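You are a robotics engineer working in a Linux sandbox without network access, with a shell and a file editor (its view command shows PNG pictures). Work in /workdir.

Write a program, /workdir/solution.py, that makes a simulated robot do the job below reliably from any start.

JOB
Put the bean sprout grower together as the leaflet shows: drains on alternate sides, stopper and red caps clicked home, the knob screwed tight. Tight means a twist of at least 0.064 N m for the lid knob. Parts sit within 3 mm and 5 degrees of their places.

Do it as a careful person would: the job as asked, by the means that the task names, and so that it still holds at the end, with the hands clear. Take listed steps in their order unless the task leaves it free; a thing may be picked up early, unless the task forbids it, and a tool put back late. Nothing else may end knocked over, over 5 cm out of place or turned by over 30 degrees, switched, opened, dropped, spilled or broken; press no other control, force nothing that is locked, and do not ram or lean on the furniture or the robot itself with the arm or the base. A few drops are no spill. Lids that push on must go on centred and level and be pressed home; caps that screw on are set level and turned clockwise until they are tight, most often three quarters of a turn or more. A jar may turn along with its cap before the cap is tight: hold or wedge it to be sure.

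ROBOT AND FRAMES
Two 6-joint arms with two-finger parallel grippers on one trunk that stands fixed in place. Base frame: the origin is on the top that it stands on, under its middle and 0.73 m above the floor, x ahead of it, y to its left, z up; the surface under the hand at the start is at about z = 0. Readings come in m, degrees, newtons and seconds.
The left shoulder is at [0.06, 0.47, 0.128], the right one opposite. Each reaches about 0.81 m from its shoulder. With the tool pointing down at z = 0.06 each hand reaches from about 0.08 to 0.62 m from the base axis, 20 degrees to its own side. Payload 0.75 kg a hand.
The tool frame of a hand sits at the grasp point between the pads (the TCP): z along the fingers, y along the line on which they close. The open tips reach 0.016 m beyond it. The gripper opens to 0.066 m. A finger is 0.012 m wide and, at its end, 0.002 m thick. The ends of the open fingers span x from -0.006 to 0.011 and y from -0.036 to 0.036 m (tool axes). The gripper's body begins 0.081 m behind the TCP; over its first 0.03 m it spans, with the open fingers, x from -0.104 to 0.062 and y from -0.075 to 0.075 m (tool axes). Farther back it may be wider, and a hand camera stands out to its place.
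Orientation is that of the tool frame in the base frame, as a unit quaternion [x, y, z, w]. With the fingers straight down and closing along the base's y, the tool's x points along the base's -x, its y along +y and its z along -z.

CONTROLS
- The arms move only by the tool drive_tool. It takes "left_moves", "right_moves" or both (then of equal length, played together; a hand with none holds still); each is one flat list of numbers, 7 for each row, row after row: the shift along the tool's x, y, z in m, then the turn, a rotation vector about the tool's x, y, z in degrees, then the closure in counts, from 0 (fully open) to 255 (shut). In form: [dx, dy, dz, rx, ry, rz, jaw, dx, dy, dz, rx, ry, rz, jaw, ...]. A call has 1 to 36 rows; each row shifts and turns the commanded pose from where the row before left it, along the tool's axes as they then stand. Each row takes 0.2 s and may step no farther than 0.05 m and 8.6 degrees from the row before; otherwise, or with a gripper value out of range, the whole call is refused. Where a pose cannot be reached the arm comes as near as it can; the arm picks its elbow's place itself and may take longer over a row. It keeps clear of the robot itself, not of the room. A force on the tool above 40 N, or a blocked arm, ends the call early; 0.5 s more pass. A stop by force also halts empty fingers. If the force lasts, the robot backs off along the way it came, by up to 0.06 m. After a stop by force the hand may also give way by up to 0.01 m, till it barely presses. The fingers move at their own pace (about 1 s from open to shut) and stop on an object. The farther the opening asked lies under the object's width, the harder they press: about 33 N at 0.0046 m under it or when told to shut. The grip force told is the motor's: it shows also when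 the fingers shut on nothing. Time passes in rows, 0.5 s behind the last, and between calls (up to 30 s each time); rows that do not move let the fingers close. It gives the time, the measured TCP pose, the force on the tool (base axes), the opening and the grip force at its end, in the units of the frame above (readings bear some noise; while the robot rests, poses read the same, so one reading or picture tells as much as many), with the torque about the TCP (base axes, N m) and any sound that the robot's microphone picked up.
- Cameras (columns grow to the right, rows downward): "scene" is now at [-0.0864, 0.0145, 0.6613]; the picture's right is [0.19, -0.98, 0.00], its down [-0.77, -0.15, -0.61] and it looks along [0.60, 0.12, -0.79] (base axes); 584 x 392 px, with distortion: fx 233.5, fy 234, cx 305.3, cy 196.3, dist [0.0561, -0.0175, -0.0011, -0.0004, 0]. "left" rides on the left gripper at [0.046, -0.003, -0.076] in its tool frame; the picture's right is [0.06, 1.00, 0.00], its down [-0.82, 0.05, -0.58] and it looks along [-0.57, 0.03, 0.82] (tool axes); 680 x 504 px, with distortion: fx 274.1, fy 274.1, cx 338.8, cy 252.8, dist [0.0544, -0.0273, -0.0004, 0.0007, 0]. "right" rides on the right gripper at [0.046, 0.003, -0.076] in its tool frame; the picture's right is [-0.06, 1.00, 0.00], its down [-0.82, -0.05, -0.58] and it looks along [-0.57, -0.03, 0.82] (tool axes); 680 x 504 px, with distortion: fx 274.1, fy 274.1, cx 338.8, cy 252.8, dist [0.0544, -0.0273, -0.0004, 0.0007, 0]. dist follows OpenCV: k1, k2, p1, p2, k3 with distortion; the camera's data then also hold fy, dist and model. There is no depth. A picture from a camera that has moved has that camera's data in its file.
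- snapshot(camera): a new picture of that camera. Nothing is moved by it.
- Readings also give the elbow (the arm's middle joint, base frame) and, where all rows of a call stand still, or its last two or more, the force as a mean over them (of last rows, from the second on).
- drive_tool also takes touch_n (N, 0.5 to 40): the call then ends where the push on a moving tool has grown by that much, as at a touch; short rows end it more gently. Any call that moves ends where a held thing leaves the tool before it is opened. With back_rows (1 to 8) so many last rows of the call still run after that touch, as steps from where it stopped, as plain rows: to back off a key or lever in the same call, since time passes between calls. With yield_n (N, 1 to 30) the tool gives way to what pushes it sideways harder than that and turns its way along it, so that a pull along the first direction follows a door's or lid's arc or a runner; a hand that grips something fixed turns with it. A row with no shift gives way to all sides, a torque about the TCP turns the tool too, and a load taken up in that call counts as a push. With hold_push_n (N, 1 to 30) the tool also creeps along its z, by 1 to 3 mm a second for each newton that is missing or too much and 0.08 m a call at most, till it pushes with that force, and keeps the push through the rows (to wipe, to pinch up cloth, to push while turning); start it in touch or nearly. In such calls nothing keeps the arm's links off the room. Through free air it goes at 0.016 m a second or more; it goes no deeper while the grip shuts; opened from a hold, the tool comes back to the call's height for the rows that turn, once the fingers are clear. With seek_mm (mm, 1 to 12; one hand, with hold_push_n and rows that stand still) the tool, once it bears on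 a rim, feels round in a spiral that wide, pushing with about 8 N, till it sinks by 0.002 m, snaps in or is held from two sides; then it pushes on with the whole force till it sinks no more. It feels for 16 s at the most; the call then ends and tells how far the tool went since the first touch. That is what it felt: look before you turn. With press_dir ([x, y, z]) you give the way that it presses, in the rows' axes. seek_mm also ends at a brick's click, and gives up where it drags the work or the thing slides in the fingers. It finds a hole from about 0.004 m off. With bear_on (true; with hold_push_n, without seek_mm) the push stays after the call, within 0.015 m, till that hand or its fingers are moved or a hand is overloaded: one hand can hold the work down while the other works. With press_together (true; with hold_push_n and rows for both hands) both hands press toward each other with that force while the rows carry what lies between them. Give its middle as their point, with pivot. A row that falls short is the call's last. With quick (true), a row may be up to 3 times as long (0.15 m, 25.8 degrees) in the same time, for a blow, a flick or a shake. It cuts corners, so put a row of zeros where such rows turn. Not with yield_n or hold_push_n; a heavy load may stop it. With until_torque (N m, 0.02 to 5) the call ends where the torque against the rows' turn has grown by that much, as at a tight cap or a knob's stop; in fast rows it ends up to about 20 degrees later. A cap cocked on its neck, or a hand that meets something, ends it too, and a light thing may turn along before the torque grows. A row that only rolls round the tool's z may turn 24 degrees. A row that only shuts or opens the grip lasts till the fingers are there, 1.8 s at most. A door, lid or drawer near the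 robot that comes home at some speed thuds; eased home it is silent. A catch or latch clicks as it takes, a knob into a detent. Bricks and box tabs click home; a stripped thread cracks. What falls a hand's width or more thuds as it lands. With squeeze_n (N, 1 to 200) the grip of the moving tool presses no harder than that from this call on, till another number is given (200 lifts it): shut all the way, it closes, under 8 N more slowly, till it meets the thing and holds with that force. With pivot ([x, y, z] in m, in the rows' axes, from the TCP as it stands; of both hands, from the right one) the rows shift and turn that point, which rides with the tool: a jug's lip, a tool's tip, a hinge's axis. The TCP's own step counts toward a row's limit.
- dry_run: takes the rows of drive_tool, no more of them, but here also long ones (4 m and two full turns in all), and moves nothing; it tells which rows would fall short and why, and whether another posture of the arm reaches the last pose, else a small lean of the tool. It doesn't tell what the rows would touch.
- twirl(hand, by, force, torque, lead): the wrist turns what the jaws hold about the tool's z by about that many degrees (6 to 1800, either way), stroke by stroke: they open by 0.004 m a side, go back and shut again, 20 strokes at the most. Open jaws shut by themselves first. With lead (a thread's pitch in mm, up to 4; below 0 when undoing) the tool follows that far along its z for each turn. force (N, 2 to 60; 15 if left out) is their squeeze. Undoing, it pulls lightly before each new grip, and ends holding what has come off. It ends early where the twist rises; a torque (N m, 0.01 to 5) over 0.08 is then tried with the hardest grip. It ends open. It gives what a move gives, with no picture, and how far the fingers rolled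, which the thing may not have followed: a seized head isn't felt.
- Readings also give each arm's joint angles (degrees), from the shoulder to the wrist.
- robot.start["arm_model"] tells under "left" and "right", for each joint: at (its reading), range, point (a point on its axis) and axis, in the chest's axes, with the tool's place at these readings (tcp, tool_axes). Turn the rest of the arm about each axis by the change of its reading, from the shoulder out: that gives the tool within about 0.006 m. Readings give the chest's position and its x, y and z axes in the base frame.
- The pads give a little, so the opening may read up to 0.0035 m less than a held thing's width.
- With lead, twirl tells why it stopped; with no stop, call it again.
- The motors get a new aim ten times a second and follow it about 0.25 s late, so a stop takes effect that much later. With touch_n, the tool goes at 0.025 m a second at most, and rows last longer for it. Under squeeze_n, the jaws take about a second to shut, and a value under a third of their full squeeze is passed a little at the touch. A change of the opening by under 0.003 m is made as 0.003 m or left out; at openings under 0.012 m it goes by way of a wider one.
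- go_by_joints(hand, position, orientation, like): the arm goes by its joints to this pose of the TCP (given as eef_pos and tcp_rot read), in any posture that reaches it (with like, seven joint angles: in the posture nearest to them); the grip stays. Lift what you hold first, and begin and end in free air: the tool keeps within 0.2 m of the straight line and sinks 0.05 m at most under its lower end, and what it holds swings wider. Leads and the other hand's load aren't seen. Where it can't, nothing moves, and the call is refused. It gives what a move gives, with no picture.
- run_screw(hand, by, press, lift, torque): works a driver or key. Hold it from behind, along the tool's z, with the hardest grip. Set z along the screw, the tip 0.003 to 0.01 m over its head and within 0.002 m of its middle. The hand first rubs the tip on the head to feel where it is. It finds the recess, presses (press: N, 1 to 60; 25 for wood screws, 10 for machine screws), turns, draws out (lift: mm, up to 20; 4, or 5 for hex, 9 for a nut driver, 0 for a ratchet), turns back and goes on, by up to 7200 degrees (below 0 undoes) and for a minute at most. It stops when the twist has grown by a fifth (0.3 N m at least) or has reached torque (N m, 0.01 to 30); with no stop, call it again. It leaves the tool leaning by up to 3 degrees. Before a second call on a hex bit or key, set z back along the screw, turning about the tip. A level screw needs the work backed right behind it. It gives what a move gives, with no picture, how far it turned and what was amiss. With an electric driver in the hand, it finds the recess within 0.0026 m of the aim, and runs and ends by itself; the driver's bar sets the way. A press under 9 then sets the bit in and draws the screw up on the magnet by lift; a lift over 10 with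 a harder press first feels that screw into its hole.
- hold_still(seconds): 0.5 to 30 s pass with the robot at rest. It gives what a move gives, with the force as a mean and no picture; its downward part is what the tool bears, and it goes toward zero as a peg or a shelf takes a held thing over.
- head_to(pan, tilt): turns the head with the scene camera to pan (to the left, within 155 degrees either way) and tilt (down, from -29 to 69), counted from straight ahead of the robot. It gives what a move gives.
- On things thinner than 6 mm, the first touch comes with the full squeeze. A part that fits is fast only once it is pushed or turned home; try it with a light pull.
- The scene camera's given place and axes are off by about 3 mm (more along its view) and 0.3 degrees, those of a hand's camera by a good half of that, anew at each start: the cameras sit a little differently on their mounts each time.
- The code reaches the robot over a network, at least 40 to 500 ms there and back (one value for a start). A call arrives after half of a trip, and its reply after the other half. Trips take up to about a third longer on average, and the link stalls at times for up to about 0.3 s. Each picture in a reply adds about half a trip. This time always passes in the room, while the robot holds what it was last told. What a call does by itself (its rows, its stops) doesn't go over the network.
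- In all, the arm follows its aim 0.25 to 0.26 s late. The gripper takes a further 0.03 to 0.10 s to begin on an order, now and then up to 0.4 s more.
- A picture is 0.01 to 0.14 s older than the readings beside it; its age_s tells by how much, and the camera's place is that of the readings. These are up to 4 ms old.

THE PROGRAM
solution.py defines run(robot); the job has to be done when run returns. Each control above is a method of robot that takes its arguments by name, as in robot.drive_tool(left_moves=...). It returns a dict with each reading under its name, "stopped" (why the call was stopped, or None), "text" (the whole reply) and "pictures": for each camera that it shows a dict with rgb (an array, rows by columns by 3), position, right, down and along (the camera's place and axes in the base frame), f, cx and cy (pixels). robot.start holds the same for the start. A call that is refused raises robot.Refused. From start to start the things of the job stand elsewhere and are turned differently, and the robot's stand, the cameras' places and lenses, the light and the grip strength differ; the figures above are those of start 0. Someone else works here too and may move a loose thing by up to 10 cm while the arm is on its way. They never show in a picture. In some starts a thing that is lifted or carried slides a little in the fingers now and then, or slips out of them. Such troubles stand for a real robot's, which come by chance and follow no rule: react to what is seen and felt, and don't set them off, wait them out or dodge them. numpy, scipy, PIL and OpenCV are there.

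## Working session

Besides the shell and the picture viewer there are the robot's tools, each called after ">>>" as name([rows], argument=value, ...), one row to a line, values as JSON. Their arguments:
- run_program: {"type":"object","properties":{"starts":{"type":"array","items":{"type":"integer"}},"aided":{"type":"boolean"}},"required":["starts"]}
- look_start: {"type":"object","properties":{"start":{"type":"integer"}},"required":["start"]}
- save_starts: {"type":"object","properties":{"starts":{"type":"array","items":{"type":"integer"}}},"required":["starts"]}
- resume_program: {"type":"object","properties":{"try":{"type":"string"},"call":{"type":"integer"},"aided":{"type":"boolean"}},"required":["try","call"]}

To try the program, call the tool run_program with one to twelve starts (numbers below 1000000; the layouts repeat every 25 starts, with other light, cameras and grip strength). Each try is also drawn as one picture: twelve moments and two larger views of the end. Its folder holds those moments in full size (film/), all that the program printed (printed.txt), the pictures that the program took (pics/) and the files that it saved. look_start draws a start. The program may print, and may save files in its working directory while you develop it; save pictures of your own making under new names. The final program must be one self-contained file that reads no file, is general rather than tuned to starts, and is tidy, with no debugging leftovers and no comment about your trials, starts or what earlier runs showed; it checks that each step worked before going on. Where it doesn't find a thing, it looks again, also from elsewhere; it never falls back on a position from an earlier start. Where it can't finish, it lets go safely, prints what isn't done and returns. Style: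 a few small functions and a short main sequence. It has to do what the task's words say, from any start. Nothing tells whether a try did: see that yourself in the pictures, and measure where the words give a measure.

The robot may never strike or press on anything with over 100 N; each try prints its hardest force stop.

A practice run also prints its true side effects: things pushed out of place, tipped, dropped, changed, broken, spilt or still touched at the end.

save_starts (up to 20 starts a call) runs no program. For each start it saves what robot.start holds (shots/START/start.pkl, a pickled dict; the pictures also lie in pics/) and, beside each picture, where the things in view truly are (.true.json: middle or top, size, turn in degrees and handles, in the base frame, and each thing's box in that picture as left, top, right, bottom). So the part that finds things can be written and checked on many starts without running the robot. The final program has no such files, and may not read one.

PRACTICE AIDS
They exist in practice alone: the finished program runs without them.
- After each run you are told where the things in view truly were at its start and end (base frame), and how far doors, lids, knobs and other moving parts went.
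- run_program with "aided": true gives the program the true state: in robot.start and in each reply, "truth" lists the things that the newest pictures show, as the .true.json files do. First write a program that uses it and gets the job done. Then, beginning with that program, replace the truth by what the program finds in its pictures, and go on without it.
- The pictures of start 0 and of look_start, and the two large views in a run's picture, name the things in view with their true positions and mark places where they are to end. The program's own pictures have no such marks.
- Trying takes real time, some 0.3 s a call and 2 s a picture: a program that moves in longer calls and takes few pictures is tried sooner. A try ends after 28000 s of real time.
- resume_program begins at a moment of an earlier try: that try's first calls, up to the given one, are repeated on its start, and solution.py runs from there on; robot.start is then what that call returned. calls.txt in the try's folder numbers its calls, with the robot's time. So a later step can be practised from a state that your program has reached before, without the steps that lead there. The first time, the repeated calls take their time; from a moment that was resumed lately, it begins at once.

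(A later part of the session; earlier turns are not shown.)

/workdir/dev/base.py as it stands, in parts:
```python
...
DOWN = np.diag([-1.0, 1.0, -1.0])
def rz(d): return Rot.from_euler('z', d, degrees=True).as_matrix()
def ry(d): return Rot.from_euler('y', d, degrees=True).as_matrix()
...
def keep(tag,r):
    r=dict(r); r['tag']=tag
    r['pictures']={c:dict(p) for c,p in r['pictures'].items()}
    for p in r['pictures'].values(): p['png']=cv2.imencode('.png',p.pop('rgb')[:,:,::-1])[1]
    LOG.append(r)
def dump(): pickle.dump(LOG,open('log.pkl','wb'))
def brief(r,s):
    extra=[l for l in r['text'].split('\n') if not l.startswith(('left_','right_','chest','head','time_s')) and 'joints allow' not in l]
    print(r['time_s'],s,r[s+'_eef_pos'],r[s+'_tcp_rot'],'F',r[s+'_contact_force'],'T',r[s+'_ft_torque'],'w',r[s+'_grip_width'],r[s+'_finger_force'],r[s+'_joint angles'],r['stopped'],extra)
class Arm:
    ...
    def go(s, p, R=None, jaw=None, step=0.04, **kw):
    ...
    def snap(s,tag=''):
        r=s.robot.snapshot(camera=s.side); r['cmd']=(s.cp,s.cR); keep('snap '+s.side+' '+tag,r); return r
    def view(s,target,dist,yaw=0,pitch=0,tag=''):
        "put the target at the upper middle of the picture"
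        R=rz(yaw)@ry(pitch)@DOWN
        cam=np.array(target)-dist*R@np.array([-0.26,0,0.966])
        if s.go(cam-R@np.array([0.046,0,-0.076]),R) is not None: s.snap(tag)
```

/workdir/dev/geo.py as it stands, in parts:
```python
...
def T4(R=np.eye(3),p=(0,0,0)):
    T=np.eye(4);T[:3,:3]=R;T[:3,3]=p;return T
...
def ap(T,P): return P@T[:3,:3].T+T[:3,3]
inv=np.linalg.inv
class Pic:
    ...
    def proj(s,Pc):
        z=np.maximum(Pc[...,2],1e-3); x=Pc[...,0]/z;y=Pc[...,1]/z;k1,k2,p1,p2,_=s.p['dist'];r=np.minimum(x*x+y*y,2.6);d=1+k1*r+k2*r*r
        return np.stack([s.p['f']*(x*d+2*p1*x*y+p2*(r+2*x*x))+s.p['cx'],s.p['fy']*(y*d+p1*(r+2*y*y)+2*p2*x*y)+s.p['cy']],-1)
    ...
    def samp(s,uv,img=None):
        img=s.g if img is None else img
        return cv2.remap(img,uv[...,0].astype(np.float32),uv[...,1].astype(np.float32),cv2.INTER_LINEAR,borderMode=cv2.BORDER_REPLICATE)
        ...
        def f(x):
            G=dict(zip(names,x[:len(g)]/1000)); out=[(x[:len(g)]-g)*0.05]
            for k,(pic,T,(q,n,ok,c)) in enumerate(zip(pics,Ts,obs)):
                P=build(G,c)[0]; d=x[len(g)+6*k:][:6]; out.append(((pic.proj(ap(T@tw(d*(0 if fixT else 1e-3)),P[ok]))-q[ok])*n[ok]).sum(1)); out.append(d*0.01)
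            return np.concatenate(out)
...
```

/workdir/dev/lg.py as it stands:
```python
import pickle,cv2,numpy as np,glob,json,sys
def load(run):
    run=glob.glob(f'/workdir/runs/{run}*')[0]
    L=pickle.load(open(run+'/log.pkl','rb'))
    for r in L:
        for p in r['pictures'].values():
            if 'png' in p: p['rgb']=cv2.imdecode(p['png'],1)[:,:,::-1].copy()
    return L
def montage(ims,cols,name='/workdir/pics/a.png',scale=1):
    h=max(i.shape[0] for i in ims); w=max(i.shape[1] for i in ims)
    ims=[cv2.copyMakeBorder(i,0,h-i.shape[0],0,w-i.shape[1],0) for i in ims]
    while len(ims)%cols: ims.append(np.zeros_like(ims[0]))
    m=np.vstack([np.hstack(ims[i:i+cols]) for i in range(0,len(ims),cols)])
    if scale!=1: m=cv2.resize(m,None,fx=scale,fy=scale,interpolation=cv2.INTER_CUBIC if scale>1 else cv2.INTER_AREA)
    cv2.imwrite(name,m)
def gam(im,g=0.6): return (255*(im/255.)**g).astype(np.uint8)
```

View /workdir/pics/a.png

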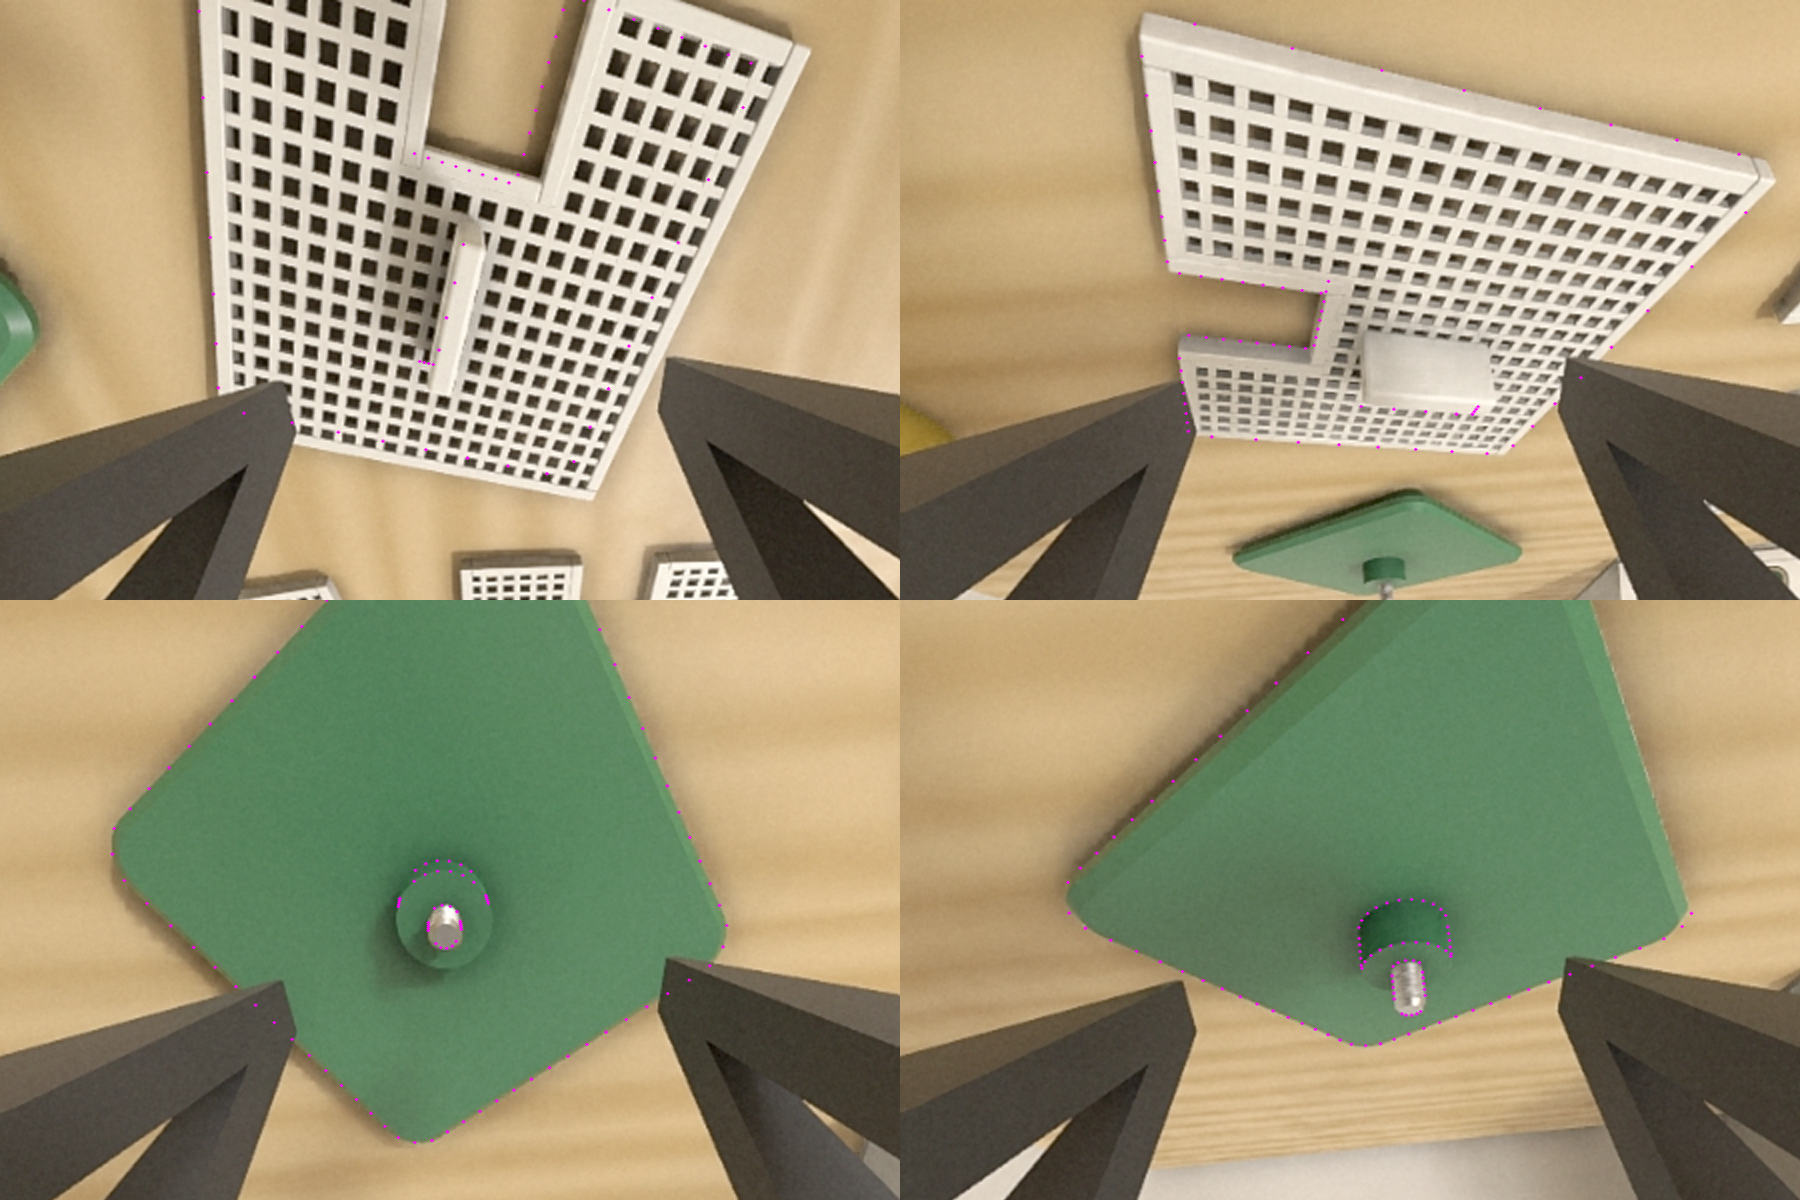

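```bash
cd /workdir/dev; cat > t4.py <<'EOF'
from geo import *
L=load('005'); M=L[0]['arm_model']['left']; C=pickle.load(open('camL.pkl','rb')); C.pop(7)
def fk(q):
    T=T4(p=[0,0,0.128]); axes=[]
    for k in (0,1,3,4,5,6):
        a=np.array(M['axis'][k]);p=np.array(M['point'][k]); R=Rot.from_rotvec(a*(q[k]-M['at'][k]),degrees=True).as_matrix()
        axes.append((ap(T,p),T[:3,:3]@a)); T=T@T4(R,p-R@p)
    return T@T4(np.array(M['tool_axes']).T,M['tcp']),axes
rows=[]
for i,Tc in C.items():
    r=L[i-1]; q=np.array(r['left_joint angles']); pic=Pic(L[i]['pictures']['left']); E=Tc@inv(pic.T)
    T,axes=fk(q); tcp=np.array(r['left_eef_pos'])
    J=np.array([np.r_[np.cross(a,tcp-p),a] for p,a in axes]).T
    e=np.r_[ap(E,tcp)-tcp,Rot.from_matrix(E[:3,:3]).as_rotvec()]
    print(i,np.round((T[:3,3]-tcp)*1000,1),q[[0,1,3,4,5,6]],'dq',np.round(np.degrees(np.linalg.solve(J,e)),2))
    rows.append((q,E,tcp,pic.T,Rot.from_quat(r['left_tcp_rot']).as_matrix()))
def res(x):
    out=[]
    for q,E,tcp,Tc,R in rows:
        d=np.insert(x[:6],2,0); Em=fk(q+d)[0]@T4(p=x[6:9]/1000)@inv(fk(q)[0])
        D=E@inv(Em); out+=[(ap(D,tcp)-tcp)*1000,Rot.from_matrix(D[:3,:3]).as_rotvec(degrees=True)*2]
    return np.r_[np.concatenate(out),x[6:]*0.5]
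r=least_squares(res,np.zeros(9)); print(r.x.round(2)); print((r.fun[:-3].reshape(-1,6)/[1,1,1,2,2,2]).round(1))
EOF
python3 t4.py
```

```text
3 [ 0.1 -0.2  0.2] [ 35.4 -16.9 131.    0.2  65.9  35.1] dq [-3.11 -0.22 -0.96  5.05  2.69 -6.06]
5 [ 0.1  0.2 -0.3] [ 35.8 -17.1 131.6   0.2  65.5 -53.8] dq [-4.4  -1.76  0.37  5.82  1.75 -7.42]
9 [-0.2  0.4 -0.1] [ 69.2 -34.2 152.3 -34.5  55.1  87.7] dq [-3.27 -1.45 -0.28  5.46  1.72 -6.62]
11 [-0.2 -0.2 -0.2] [ 35.3 -18.1 132.8   0.3  64.8 114.4] dq [-3.15 -0.26 -0.87  4.84  2.35 -6.02]
13 [ 0.3  0.1 -0.3] [ 19.5   8.5 102.9   0.7  68.7  19. ] dq [-2.32  0.4  -1.57  5.03  2.94 -4.77]
15 [-0.   0.1 -0.2] [ 12.7   7.  106.4  11.2  65.1 -82.1] dq [-2.51  0.44 -1.42  4.91  3.12 -4.82]
17 [ 0.1 -0.1  0.2] [ 33.1 -12.2 138.3 -38.4  29.2  63.3] dq [-2.26 -0.05 -0.79  6.09  2.09 -5.74]
20 [-0.3 -0.1 -0.1] [67.6 31.9 64.7 -0.2 83.5 67.1] dq [-2.32 -0.4  -1.05  5.08  3.15 -5.12]
22 [-0.1 -0.3  0.1] [67.6 32.1 64.3 -0.2 83.6 -2.4] dq [-2.41 -0.29 -1.22  5.3   3.56 -5.24]
24 [-0.1  0.3 -0.7] [ 82.4  18.4  96.  -32.1  56.   78.1] dq [-1.88 -1.48  0.66  5.02  1.68 -4.89]
[-2.2  -0.33 -0.53  4.41  2.35 -4.59  0.65 -0.01 -1.04]
[[ 2.4  1.4 -0.1 -0.2  0.5 -0.2]
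 [ 0.5  5.2  0.2 -1.5 -0.   0.1]
 [ 1.6  1.9  0.  -0.5  0.3 -0.3]
 [ 2.9  2.2 -0.3 -0.2  0.1 -0.2]
 [ 2.9 -1.8 -1.5 -0.2  0.7  0.3]
 [ 1.6 -0.8 -1.9 -0.2  0.9  0.2]
 [ 1.4 -1.8 -1.6 -0.5  0.5  0.1]
 [-0.8  0.5  1.5  0.2  0.7 -0.2]
 [-1.6  0.6  1.6  0.5  1.  -0.3]
 [-3.3  2.6  1.4 -0.4  0.4 -0.5]]
```

```bash
cd /workdir
cd dev; cat > t5.py <<'EOF'
from geo import *
import collections
S=collections.defaultdict(list)
for k in range(25):
    s=pickle.load(open(f'../shots/{k}/start.pkl','rb')); pic=Pic(s['pictures']['scene']); lg=np.log(cv2.GaussianBlur(pic.rgb.astype(np.float32),(0,0),.7)+5)
    tr=json.load(open(f'../shots/{k}/pics/000_scene.true.json'))['things']
    med=np.median(lg.reshape(-1,3),0)
    tb=np.median(pic.samp(pic.proj(ap(inv(pic.T),np.random.rand(1,300,3)*[.4,.7,0]+[.1,-.35,0])),lg)[0],0); S['table'].append(tb); S['tableabs'].append(tb)
    for t in tr:
        c=np.array(t['centre']); r=t['size'][0]*0.25
        P=c+(np.random.rand(1,40,3)-.5)*[2*r,2*r,0]; v=np.median(pic.samp(pic.proj(ap(inv(pic.T),P)),lg)[0],0); S[t['name']].append(v-tb); S[t['name']+' abs'].append(v)
for n,v in S.items():
    v=np.array(v); f=np.c_[v[:,1]-v[:,0],v[:,2]-v[:,0],v.mean(1)]
    if 'tin' in n or 'jug' in n or 'leaf' in n: continue
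    print('%-20s'%n,'G-R',np.percentile(f[:,0],[2,50,98]).round(2),'B-R',np.percentile(f[:,1],[2,50,98]).round(2),'lum',np.percentile(f[:,2],[2,50,98]).round(2))
ims=[]
for k in range(0,24,2):
    s=pickle.load(open(f'../shots/{k}/start.pkl','rb')); ims.append(s['pictures']['right' if k%4 else 'left']['rgb'][:310,:,::-1])
montage(ims,3)
EOF
python3 t5.py
```

```text
table                G-R [-0.24 -0.18 -0.15] B-R [-0.68 -0.56 -0.49] lum [4.52 4.65 4.84]
tableabs             G-R [-0.24 -0.18 -0.15] B-R [-0.68 -0.56 -0.49] lum [4.52 4.65 4.84]
drip basin           G-R [0.05 0.07 0.09] B-R [0.15 0.2  0.24] lum [0.16 0.25 0.3 ]
drip basin abs       G-R [-0.15 -0.11 -0.07] B-R [-0.45 -0.36 -0.28] lum [4.79 4.9  5.1 ]
seed mesh            G-R [0.1  0.13 0.15] B-R [0.35 0.42 0.47] lum [0.04 0.19 0.28]
seed mesh abs        G-R [-0.11 -0.05 -0.  ] B-R [-0.26 -0.15 -0.05] lum [4.68 4.85 5.07]
watering tray        G-R [0.69 0.75 0.77] B-R [1.43 1.52 1.57] lum [-0.41 -0.29 -0.22]
watering tray abs    G-R [0.49 0.56 0.62] B-R [0.85 0.96 1.06] lum [4.23 4.36 4.57]
grower lid           G-R [0.63 0.69 0.71] B-R [0.59 0.66 0.7 ] lum [-0.76 -0.68 -0.61]
grower lid abs       G-R [0.45 0.49 0.55] B-R [-0.    0.1   0.19] lum [3.87 3.96 4.19]
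basin stopper        G-R [-0.01  0.05  0.12] B-R [0.1  0.3  0.43] lum [-1.65 -1.36 -1.08]
basin stopper abs    G-R [-0.2  -0.13 -0.04] B-R [-0.46 -0.28 -0.09] lum [2.98 3.28 3.64]
siphon cap           G-R [-0.9  -0.71  0.04] B-R [-1.06 -0.64  0.23] lum [-1.1  -0.56  0.33]
siphon cap abs       G-R [-1.06 -0.89 -0.15] B-R [-1.59 -1.21 -0.38] lum [3.6  4.09 5.12]
lid knob             G-R [-0.16 -0.12 -0.02] B-R [-0.32 -0.23  0.04] lum [-0.49 -0.19  0.12]
lid knob abs         G-R [-0.36 -0.31 -0.18] B-R [-0.92 -0.8  -0.5 ] lum [4.18 4.44 4.83]
```

View /workdir/pics/a.png

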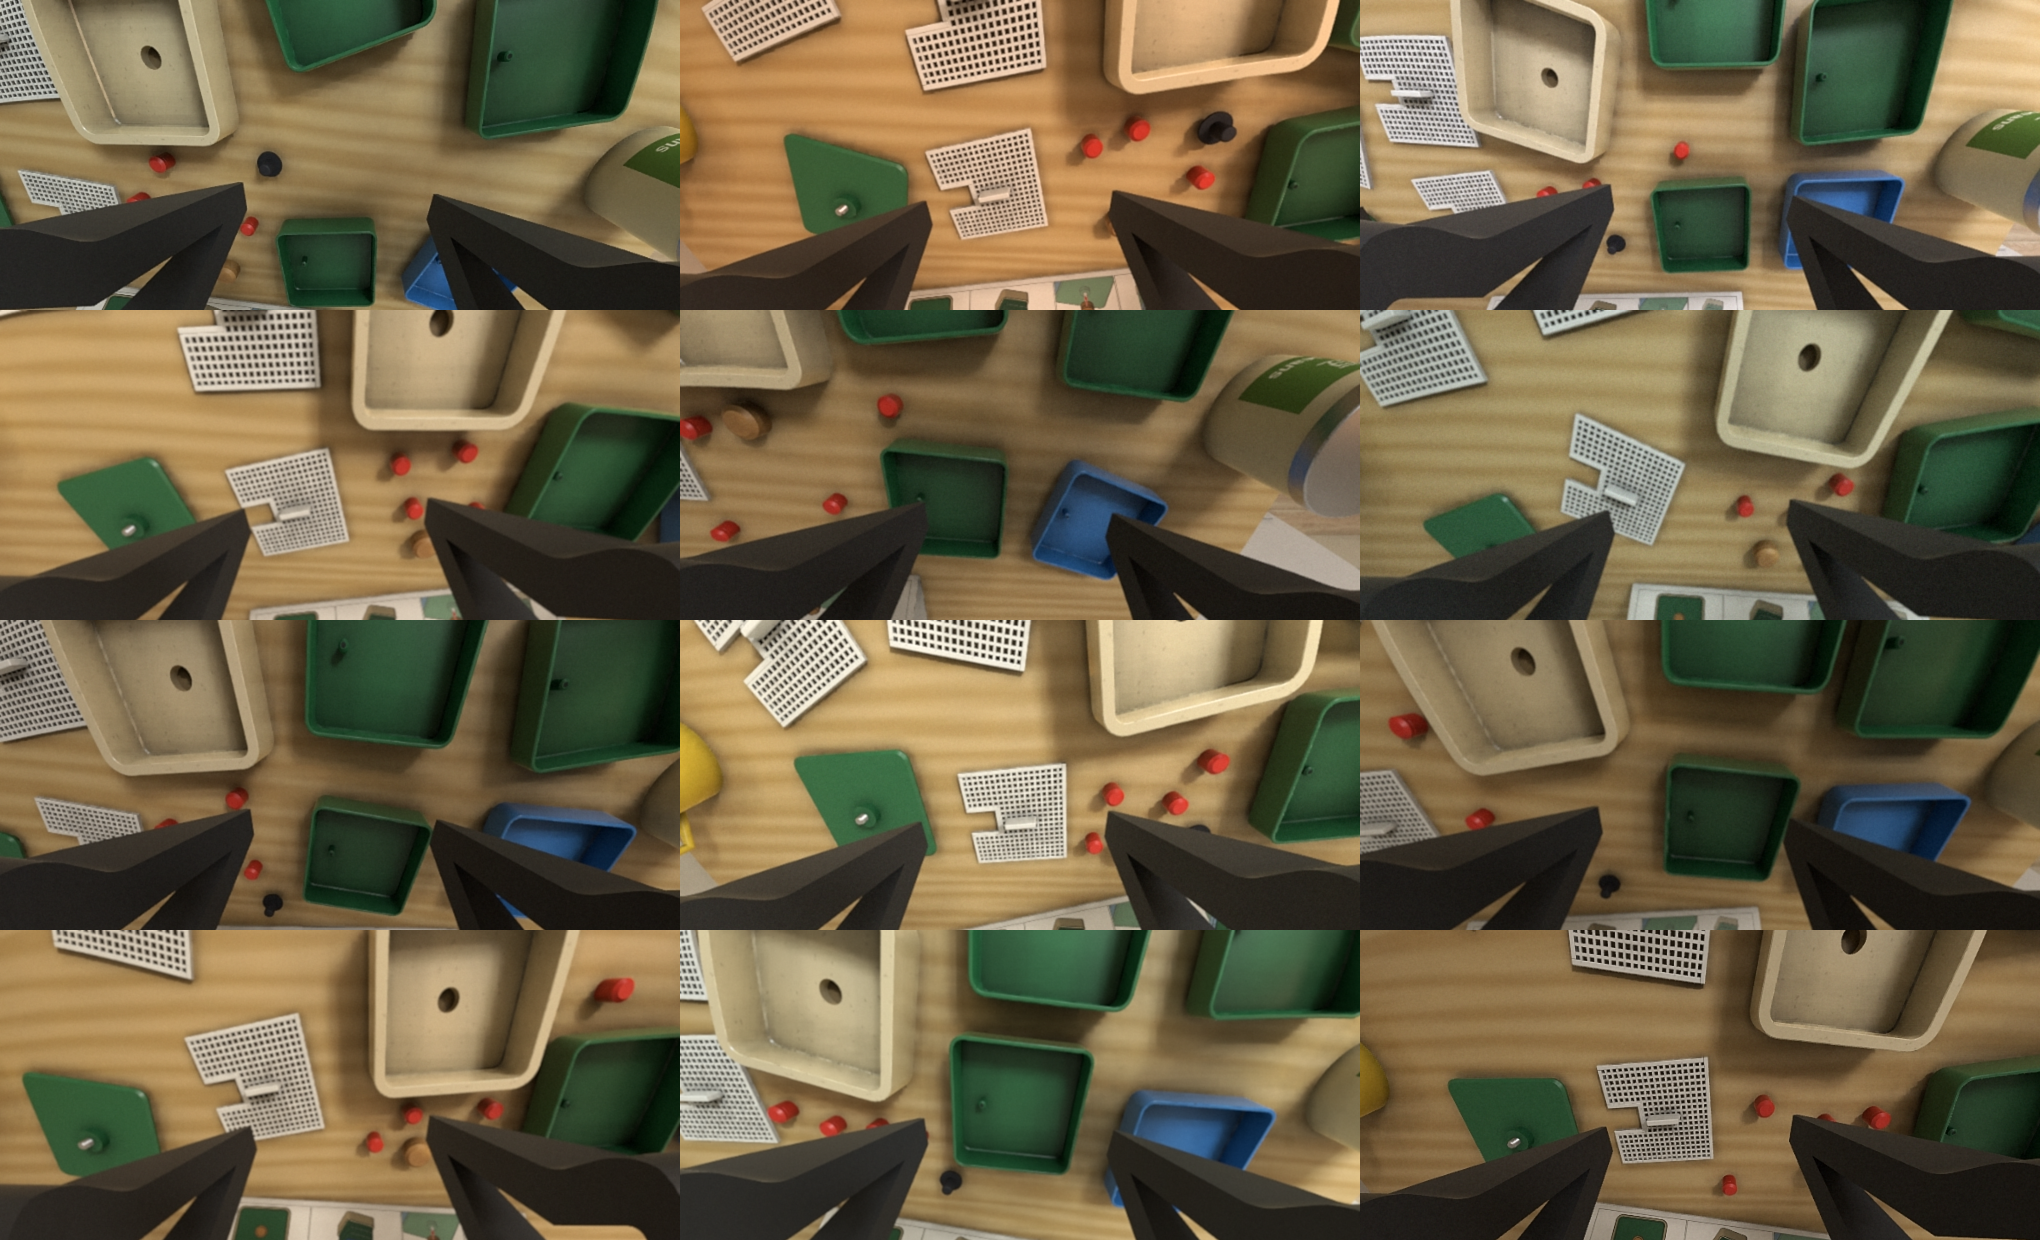

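```bash
cd /workdir/dev; cat > t6.py <<'EOF'
from geo import *
L=load('005')
def feats(rgb):
    lg=np.log(cv2.GaussianBlur(rgb.astype(np.float32),(0,0),1.0)+5); g=lg[...,1]-lg[...,0]; b=lg[...,2]-lg[...,0]; l=lg.mean(2)
    w=(g>-0.42)&(g<0.02)&(b<-0.3)&(b>-1.1)&(l>4.0)
    return g,b,l,[np.median(x[w]) for x in (g,b,l)],w.mean()
for i,r in enumerate(L):
    if r['tag'].startswith('snap') and i%3==0:
        f=feats(list(r['pictures'].values())[0]['rgb']); print(i,r['tag'],np.round(f[3],2),round(f[4],2), end=' | ')
rg=[L[20]['pictures']['left']['rgb'],L[59]['pictures']['right']['rgb']]+[pickle.load(open(f'../shots/{k}/start.pkl','rb'))['pictures'][c]['rgb'] for k,c in((8,'left'),(18,'right'),(6,'scene'))]
ims=[]
for rgb in rg:
    g,b,l,m,_=feats(rgb)
    ims+=[rgb[:280,:,::-1],cv2.applyColorMap(np.clip(128+(b-m[1])*280,0,255).astype(np.uint8),cv2.COLORMAP_JET)[:280],cv2.applyColorMap(np.clip(128+(b-m[1]-0.25*np.clip(l-m[2],-1,.1))*280,0,255).astype(np.uint8),cv2.COLORMAP_JET)[:280]]
montage(ims,3,scale=0.85)
EOF
python3 t6.py
```

```text
3 snap left tray [-0.16 -0.47  5.07] 0.33 | 9 snap left tray [-0.17 -0.51  4.96] 0.26 | 15 snap left blue [-0.18 -0.51  4.96] 0.21 | 24 snap left basin [-0.16 -0.46  4.91] 0.32 | 27 snap left stopper [-0.18 -0.52  4.84] 0.33 | 42 snap right mesh [-0.18 -0.5   5.02] 0.34 | 48 snap right lid [-0.21 -0.62  4.98] 0.47 | 57 snap right knob [-0.21 -0.63  4.97] 0.31 | 66 snap right leaf [-0.22 -0.46  4.58] 0.03 | 
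```

View /workdir/pics/a.png

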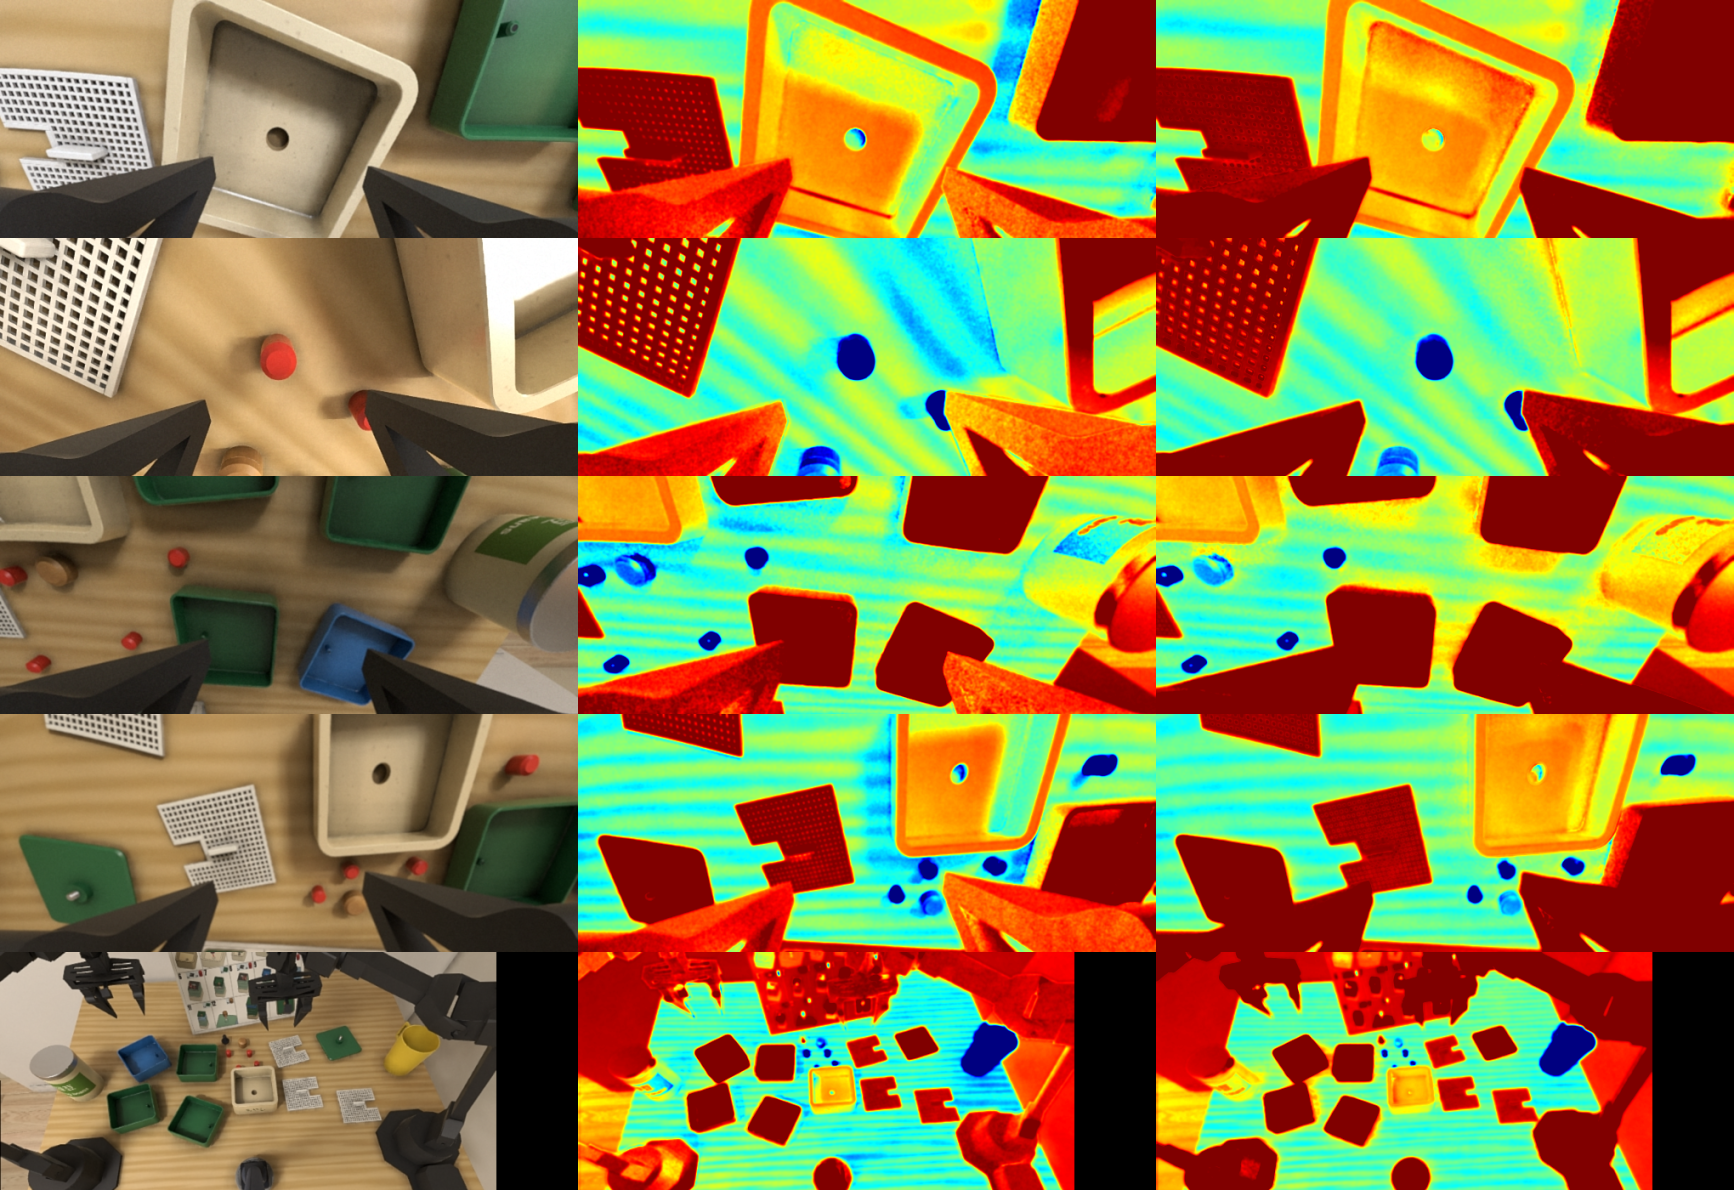

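```bash
cd /workdir/dev; cat > kin.py <<'EOF'
import numpy as np
from scipy.spatial.transform import Rotation as Rot
def Rx(a): return Rot.from_rotvec([a,0,0]).as_matrix()
def Ry(a): return Rot.from_rotvec([0,a,0]).as_matrix()
def Rz(a): return Rot.from_rotvec([0,0,a]).as_matrix()
TOOL=np.array([[0,0,1.],[0,1,0],[-1,0,0]])
def canon(q,side):
    s=1 if side=='right' else -1
    return np.radians([s*q[0],q[1],q[3],s*q[4],q[5],s*q[6]])
def sh(side): return np.array([0.06,-0.47 if side=='right' else 0.47,0.128])
def fk(a,side):
    R=Rz(a[0])@Ry(a[1]); e=sh(side)+R@[0.06,0,0.3]; R=R@Ry(a[2]-np.pi/2); w=e+R@[0.3,0,0]; R=R@Rx(a[3])@Ry(a[4])@Rx(a[5])
    T=np.eye(4);T[:3,:3]=R@TOOL;T[:3,3]=w+R@[0.2,0,0];return T
def ik(T,side):
    w=T[:3,3]-0.2*T[:3,2]-sh(side); L=np.hypot(.06,.3); d=np.linalg.norm(w); a0=np.arctan2(w[1],w[0])
    b=np.arccos(np.clip((L*L+d*d-.09)/(2*L*d),-1,1)); c=np.arccos(np.clip((L*L+.09-d*d)/(2*L*.3),-1,1)); o=np.arctan2(.06,.3)
    a1=np.arctan2(np.hypot(w[0],w[1]),w[2])-b-o; a2=np.pi-c+o
    M=(Rz(a0)@Ry(a1+a2-np.pi/2)).T@T[:3,:3]@TOOL.T
    return np.array([a0,a1,a2,np.arctan2(M[1,0],-M[2,0]),np.arccos(M[0,0]),np.arctan2(M[0,1],M[0,2])])
EOF
cat > t7.py <<'EOF'
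from geo import *
from kin import *
np.set_printoptions(suppress=True,linewidth=160)
L=load('005'); prev={s:canon(L[0][s+'_joint angles'],s) for s in('left','right')}
for r in L[:50]:
    if r['tag'].startswith('go'):
        s=r['tag'][3:]; a=canon(r[s+'_joint angles'],s); Tm=T4(Rot.from_quat(r[s+'_tcp_rot']).as_matrix(),r[s+'_eef_pos'])
        c=ik(T4(r['cmd'][1],r['cmd'][0]),s)
        print(s[0],'fk',np.round(1000*np.linalg.norm(fk(a,s)[:3,3]-Tm[:3,3]),1),'moved',np.degrees(a-prev[s]).round(0),'cmd-meas',np.degrees(c-ik(Tm,s)).round(2)); prev[s]=a
EOF
python3 t7.py
```

```text
r fk 0.5 moved [-27. -44.  52.   0.  -8. -27.] cmd-meas [ 0.2   0.02  0.02 -0.25  0.47  0.07]
l fk 0.7 moved [ 15. -26.  64.   0. -38.  15.] cmd-meas [-0.09 -0.3   0.62  0.25 -0.44 -0.42]
l fk 0.6 moved [-0. -0.  1.  0. -0. 89.] cmd-meas [-0.13 -0.05  0.08  0.14  0.06  0.29]
l fk 0.7 moved [ 30.  -7.  11. -28.  -4.  45.] cmd-meas [ 0.15 -0.17  0.08  0.06  0.37 -0.39]
l fk 0.2 moved [ -63.  -11.   10.   63.   -6. -186.] cmd-meas [-0.14  0.8  -0.89 -0.16  0.7   0.16]
l fk 0.6 moved [ 34.  16. -20. -35.  10. -27.] cmd-meas [-0.02  0.47 -0.71  0.25  0.65 -0.84]
l fk 1.0 moved [ 16.  27. -30.  -0.   4.  95.] cmd-meas [-0.11  0.22 -0.56  0.7   0.2  -0.71]
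l fk 0.7 moved [  7.  -2.   3. -10.  -4. 101.] cmd-meas [ 0.03 -0.66 -0.02  0.53  0.39 -0.45]
l fk 0.8 moved [ -20.  -19.   32.   50.  -36. -145.] cmd-meas [-0.23 -0.43  0.42  1.32  0.33 -0.84]
l fk 0.5 moved [-15.  14. -35. -38.  46.  15.] cmd-meas [-0.13  0.6  -0.95 -0.35  0.65 -0.38]
l fk 0.8 moved [-19.  30. -39.   0.   9. -19.] cmd-meas [ 0.25  0.48 -0.96 -0.3   0.36 -0.17]
l fk 0.8 moved [ 0.  0. -0.  0.  0. 70.] cmd-meas [ 0.3   0.25 -0.56 -0.16  0.34  0.43]
l fk 1.1 moved [-15. -14.  32.  32. -28. -80.] cmd-meas [ 0.13 -0.82 -0.21 -0.1   0.2   0.23]
l fk 0.6 moved [ 29.  -7.  -2. -26.   0.  62.] cmd-meas [-0.08 -0.4  -0.43 -0.25  0.08 -0.04]
l fk 1.0 moved [  6.  19. -15.  -4. -11.  13.] cmd-meas [ 0.16  0.46 -0.61 -0.3  -0.57  0.32]
l fk 0.7 moved [ -0.  -7.  26.  27. -42. -27.] cmd-meas [ -0.22  -1.08   2.51  70.98  -1.86 -71.35]
l fk 1.0 moved [ -6. -10. -15. -25.  55.  16.] cmd-meas [-0.33 -2.9   2.94  1.21 -2.99 -1.67]
l fk 0.7 moved [ 10.  11. -12.  32. -28. -32.] cmd-meas [ 0.14 -1.72  2.93  4.89 -2.9  -5.05]
l fk 1.1 moved [-4.  8. -8.  5.  2. -7.] cmd-meas [ 0.04 -1.59  2.53  4.17 -2.04 -4.64]
l fk 0.2 moved [ -1. -40.  48.  11.  -4. -13.] cmd-meas [-0.47 -2.34  3.63  5.67 -1.42 -6.35]
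l fk 0.4 moved [ 21.  -7. -20. -52.  67.  39.] cmd-meas [ 0.9  -2.42  4.   -0.6  -3.18  0.72]
r fk 0.7 moved [  3.  14.  21.   0. -35.   3.] cmd-meas [ 0.56  0.63  0.38 -0.27 -0.49  0.82]
r fk 0.6 moved [  2.   0.   1.   0.  -1. -88.] cmd-meas [ 0.34  0.04 -0.01 -0.66  0.3   0.7 ]
r fk 0.5 moved [-31.  -2.  13.  44.  -2. -61.] cmd-meas [-0.09  0.36  0.08 -0.47  0.06  0.61]
r fk 0.4 moved [ 54. -14.  14. -97. -19. 214.] cmd-meas [ 0.5   1.04 -0.64 -0.18  0.76  0.75]
r fk 0.7 moved [-25.  14. -25.  53.  21.  13.] cmd-meas [ 0.13  0.58 -0.44 -0.33  0.24  1.18]
r fk 0.3 moved [-13.  28. -42.   0.  15. -92.] cmd-meas [-0.05 -0.08  0.06 -0.71 -0.25  0.05]
r fk 0.9 moved [ 10. -21.  45. -56. -52.  59.] cmd-meas [ 0.12 -0.66  0.39 -1.78 -0.07  1.1 ]
```

```bash
cd /workdir && cat dev/base.py > solution.py; cat >> solution.py <<'EOF'
def run(robot):
    L, R = Arm(robot,'left'), Arm(robot,'right')
    keep('start',robot.start)
    L.cR=DOWN.copy(); R.cR=DOWN.copy()
    b=np.array([0.257,0,0])
    R.go([0.25,-0.30,0.2],DOWN)
    for A,s in ((L,-1),(R,1)):
        A.go([0.14,-s*0.10,0.16],DOWN) 
        for j in (0,100,180,255,0):
            r=A.go(A.cp,jaw=j); r=robot.hold_still(seconds=0.5); keep('hold',r); brief(r,A.side); A.snap('finger%d'%j)
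        R0=rz(s*70)@ry(-10)@DOWN
        p=b+[0.0,s*0.01,0.125]
        A.go(p,R0); A.snap('step')
        for k in range(2):
            r=robot.hold_still(seconds=2); keep('hold',r); brief(r,A.side)
        for ax in range(3):
            for i,d in enumerate([1,1,1,1,1,1,-1,-1,-1,-1,-1,-1,-1,-1,-1,1,1,1]):
                A.go(A.cp+np.eye(3)[ax]*d*0.0015)
                if i in (5,14): A.snap('step')
        for d in ([0.03,0,0],[-0.03,0,0],[0,0.03,0],[0,-0.03,0],[0,0,0.03]):
            A.go(p+d); A.go(p); A.snap('return')
        for y,pi,dist in [(s*20,0,.19),(s*120,-10,.19),(s*70,-30,.19),(s*70,-15,.26),(s*40,-20,.3)]:
            A.view(b+[0,0,0.02],dist,y,pi,'basin')
        A.go([0.25,-s*0.30,0.2],DOWN)
    L.go([0.25,0.12,0.2],DOWN)
    R.go([0.25,-0.12,0.17],rz(90)@ry(-50)@DOWN); R.snap('other')
    L.go(L.cp,rz(-90)@DOWN); R.snap('other')
    L.go(L.cp,rz(-135)@DOWN); R.snap('other')
    L.go(L.cp,rz(-180)@DOWN); R.snap('other')
    dump()
EOF
```

```text
(no output)
```

>>> run_program(starts=[4], aided=true)

```text
start 4: the program ran to its end; ended at 228 s after 222 calls; force stops 0; side effects: none; picture: runs/006_start4/film.png
truly, at the start (base frame, m): drip basin middle [0.257, 0.0, 0.028], turned -108.0 degrees; sprouting tray middle [0.187, 0.179, 0.022], turned -90.0 degrees; seed mesh middle [0.27, -0.165, 0.012], turned -94.0 degrees; sprouting tray middle [0.255, 0.33, 0.022], turned -85.0 degrees; seed mesh middle [0.312, -0.321, 0.012], turned -109.0 degrees; sprouting tray middle [0.428, 0.169, 0.022], turned -87.0 degrees; seed mesh middle [0.42, -0.16, 0.012], turned -84.0 degrees; watering tray middle [0.42, 0.341, 0.022], turned -88.0 degrees; grower lid middle [0.494, -0.341, 0.018], turned -59.0 degrees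; basin stopper middle [0.461, 0.04, 0.017], turned -87.0 degrees; siphon cap middle [0.33, 0.142, 0.012], turned -114.0 degrees; siphon cap middle [0.376, 0.021, 0.012], turned -68.0 degrees; siphon cap middle [0.388, -0.041, 0.012], turned -85.0 degrees; siphon cap middle [0.464, -0.059, 0.012], turned -75.0 degrees; lid knob middle [0.465, -0.011, 0.013], turned -101.0 degrees; sprout grower leaflet middle [0.657, 0.026, 0.133], turned -88.0 degrees
truly, at the end (base frame, m): drip basin middle [0.257, 0.0, 0.028], turned -108.0 degrees; sprouting tray middle [0.187, 0.179, 0.022], turned -90.0 degrees; seed mesh middle [0.27, -0.165, 0.012], turned -94.0 degrees; sprouting tray middle [0.255, 0.33, 0.022], turned -85.0 degrees; seed mesh middle [0.312, -0.321, 0.012], turned -109.0 degrees; sprouting tray middle [0.428, 0.169, 0.022], turned -87.0 degrees; seed mesh middle [0.42, -0.16, 0.012], turned -84.0 degrees; watering tray middle [0.42, 0.341, 0.022], turned -88.0 degrees; grower lid middle [0.494, -0.341, 0.018], turned -59.0 degrees; basin stopper middle [0.461, 0.04, 0.017], turned -87.0 degrees; siphon cap middle [0.33, 0.142, 0.012], turned -114.0 degrees; siphon cap middle [0.376, 0.021, 0.012], turned -68.0 degrees; siphon cap middle [0.388, -0.041, 0.012], turned -85.0 degrees; siphon cap middle [0.464, -0.059, 0.012], turned -75.0 degrees; lid knob middle [0.465, -0.011, 0.013], turned -101.0 degrees; mung bean tin middle [0.342, 0.51, 0.067], turned -90.0 degrees
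3.7, 9.1, 0.4] T [-0.22, 0.0, 0.02] w 0.0659 0.0 [66.2, 22.3, 0.0, 80.8, 0.3, 68.6, -4.1] None []
196.1 right [0.2545, 0.0048, 0.1236] [-0.574, 0.815, 0.046, 0.068] F [-2.4, -8.7, -2.4] T [0.15, -0.05, 0.02] w 0.0659 0.1 [67.6, 26.0, 0.0, 73.8, 0.3, 70.8, -2.9] None []
197.4 right [0.2552, 0.0061, 0.1487] [-0.575, 0.815, 0.043, 0.063] F [-0.9, -3.7, -2.3] T [0.21, 0.01, 0.01] w 0.0659 0.0 [67.6, 26.1, 0.0, 68.7, 0.3, 76.5, -2.9] None []
198.4 right [0.2567, 0.0093, 0.1312] [-0.573, 0.815, 0.048, 0.071] F [0.2, 0.7, 2.5] T [-0.1, 0.15, -0.02] w 0.0659 0.1 [67.6, 26.5, 0.0, 71.5, 0.3, 72.3, -2.8] None []
201.0 right [0.2517, -0.0028, 0.1292] [-0.179, 0.984, -0.008, 0.0] F [-4.4, -10.0, -2.2] T [0.15, -0.13, 0.0] w 0.0659 0.0 [67.9, 31.8, 0.0, 62.6, -0.4, 86.5, 47.3] None []
204.8 right [0.2683, -0.0192, 0.1173] [0.863, -0.499, -0.072, -0.031] F [4.9, 9.5, -0.9] T [0.18, -0.2, 0.0] w 0.0659 0.1 [62.0, 26.6, 0.0, 74.0, 8.3, 75.7, -59.9] None []
207.4 right [0.2374, -0.0554, 0.1076] [-0.557, 0.792, 0.143, 0.202] F [3.7, 7.0, -1.6] T [-0.04, 0.07, -0.01] w 0.0659 0.1 [65.8, 5.7, 0.0, 111.7, 3.9, 34.1, -7.2] None []
209.0 right [0.233, -0.0655, 0.1844] [-0.569, 0.812, 0.073, 0.105] F [-2.3, -6.0, -1.3] T [0.05, 0.08, -0.01] w 0.0659 0.0 [66.5, 6.4, 0.0, 91.6, 0.9, 67.4, -4.0] None []
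211.1 right [0.1777, -0.065, 0.2065] [-0.34, 0.926, 0.051, 0.158] F [0.5, 6.3, -0.6] T [0.22, 0.04, 0.08] w 0.0659 0.0 [79.7, 2.4, 0.0, 93.3, -13.4, 70.3, 42.3] None []
213.7 right [0.2522, -0.2999, 0.2038] [-0.003, 1.0, -0.004, -0.002] F [4.6, 3.8, 1.3] T [0.07, -0.24, -0.02] w 0.0659 0.1 [41.7, -18.9, 0.0, 114.1, -0.2, 85.2, 41.4] None []
215.4 left [0.2487, 0.1247, 0.1999] [0.005, 1.0, 0.004, -0.003] F [-4.0, 6.0, -3.7] T [-0.18, -0.12, 0.01] w 0.0659 0.0 [61.3, 7.1, 0.0, 86.5, 0.2, 87.1, 60.6] None []
218.8 right [0.2466, -0.1232, 0.1706] [0.644, -0.642, -0.295, -0.294] F [-4.0, -3.7, -0.5] T [-0.04, -0.17, -0.09] w 0.0659 0.1 [46.3, -10.9, 0.0, 127.2, 56.6, 39.0, -82.0] None []
222.4 left [0.25, 0.1227, 0.1995] [0.708, 0.707, 0.001, -0.006] F [-1.5, 3.2, -0.7] T [0.12, 0.07, -0.01] w 0.0659 0.1 [61.3, 7.7, 0.0, 85.8, 0.0, 87.3, -28.9] None []
224.8 left [0.2495, 0.1222, 0.1996] [0.923, 0.385, -0.001, -0.006] F [-1.0, 3.0, -1.6] T [-0.06, 0.05, -0.01] w 0.0659 0.1 [61.4, 7.7, 0.0, 85.8, 0.0, 87.3, -73.4] None []
227.2 left [0.2497, 0.1221, 0.1996] [1.0, 0.002, -0.004, -0.005] F [-2.5, 2.7, -1.3] T [-0.03, 0.06, 0.05] w 0.0659 0.1 [61.4, 7.7, 0.0, 85.7, 0.0, 87.3, -118.4] None []
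```

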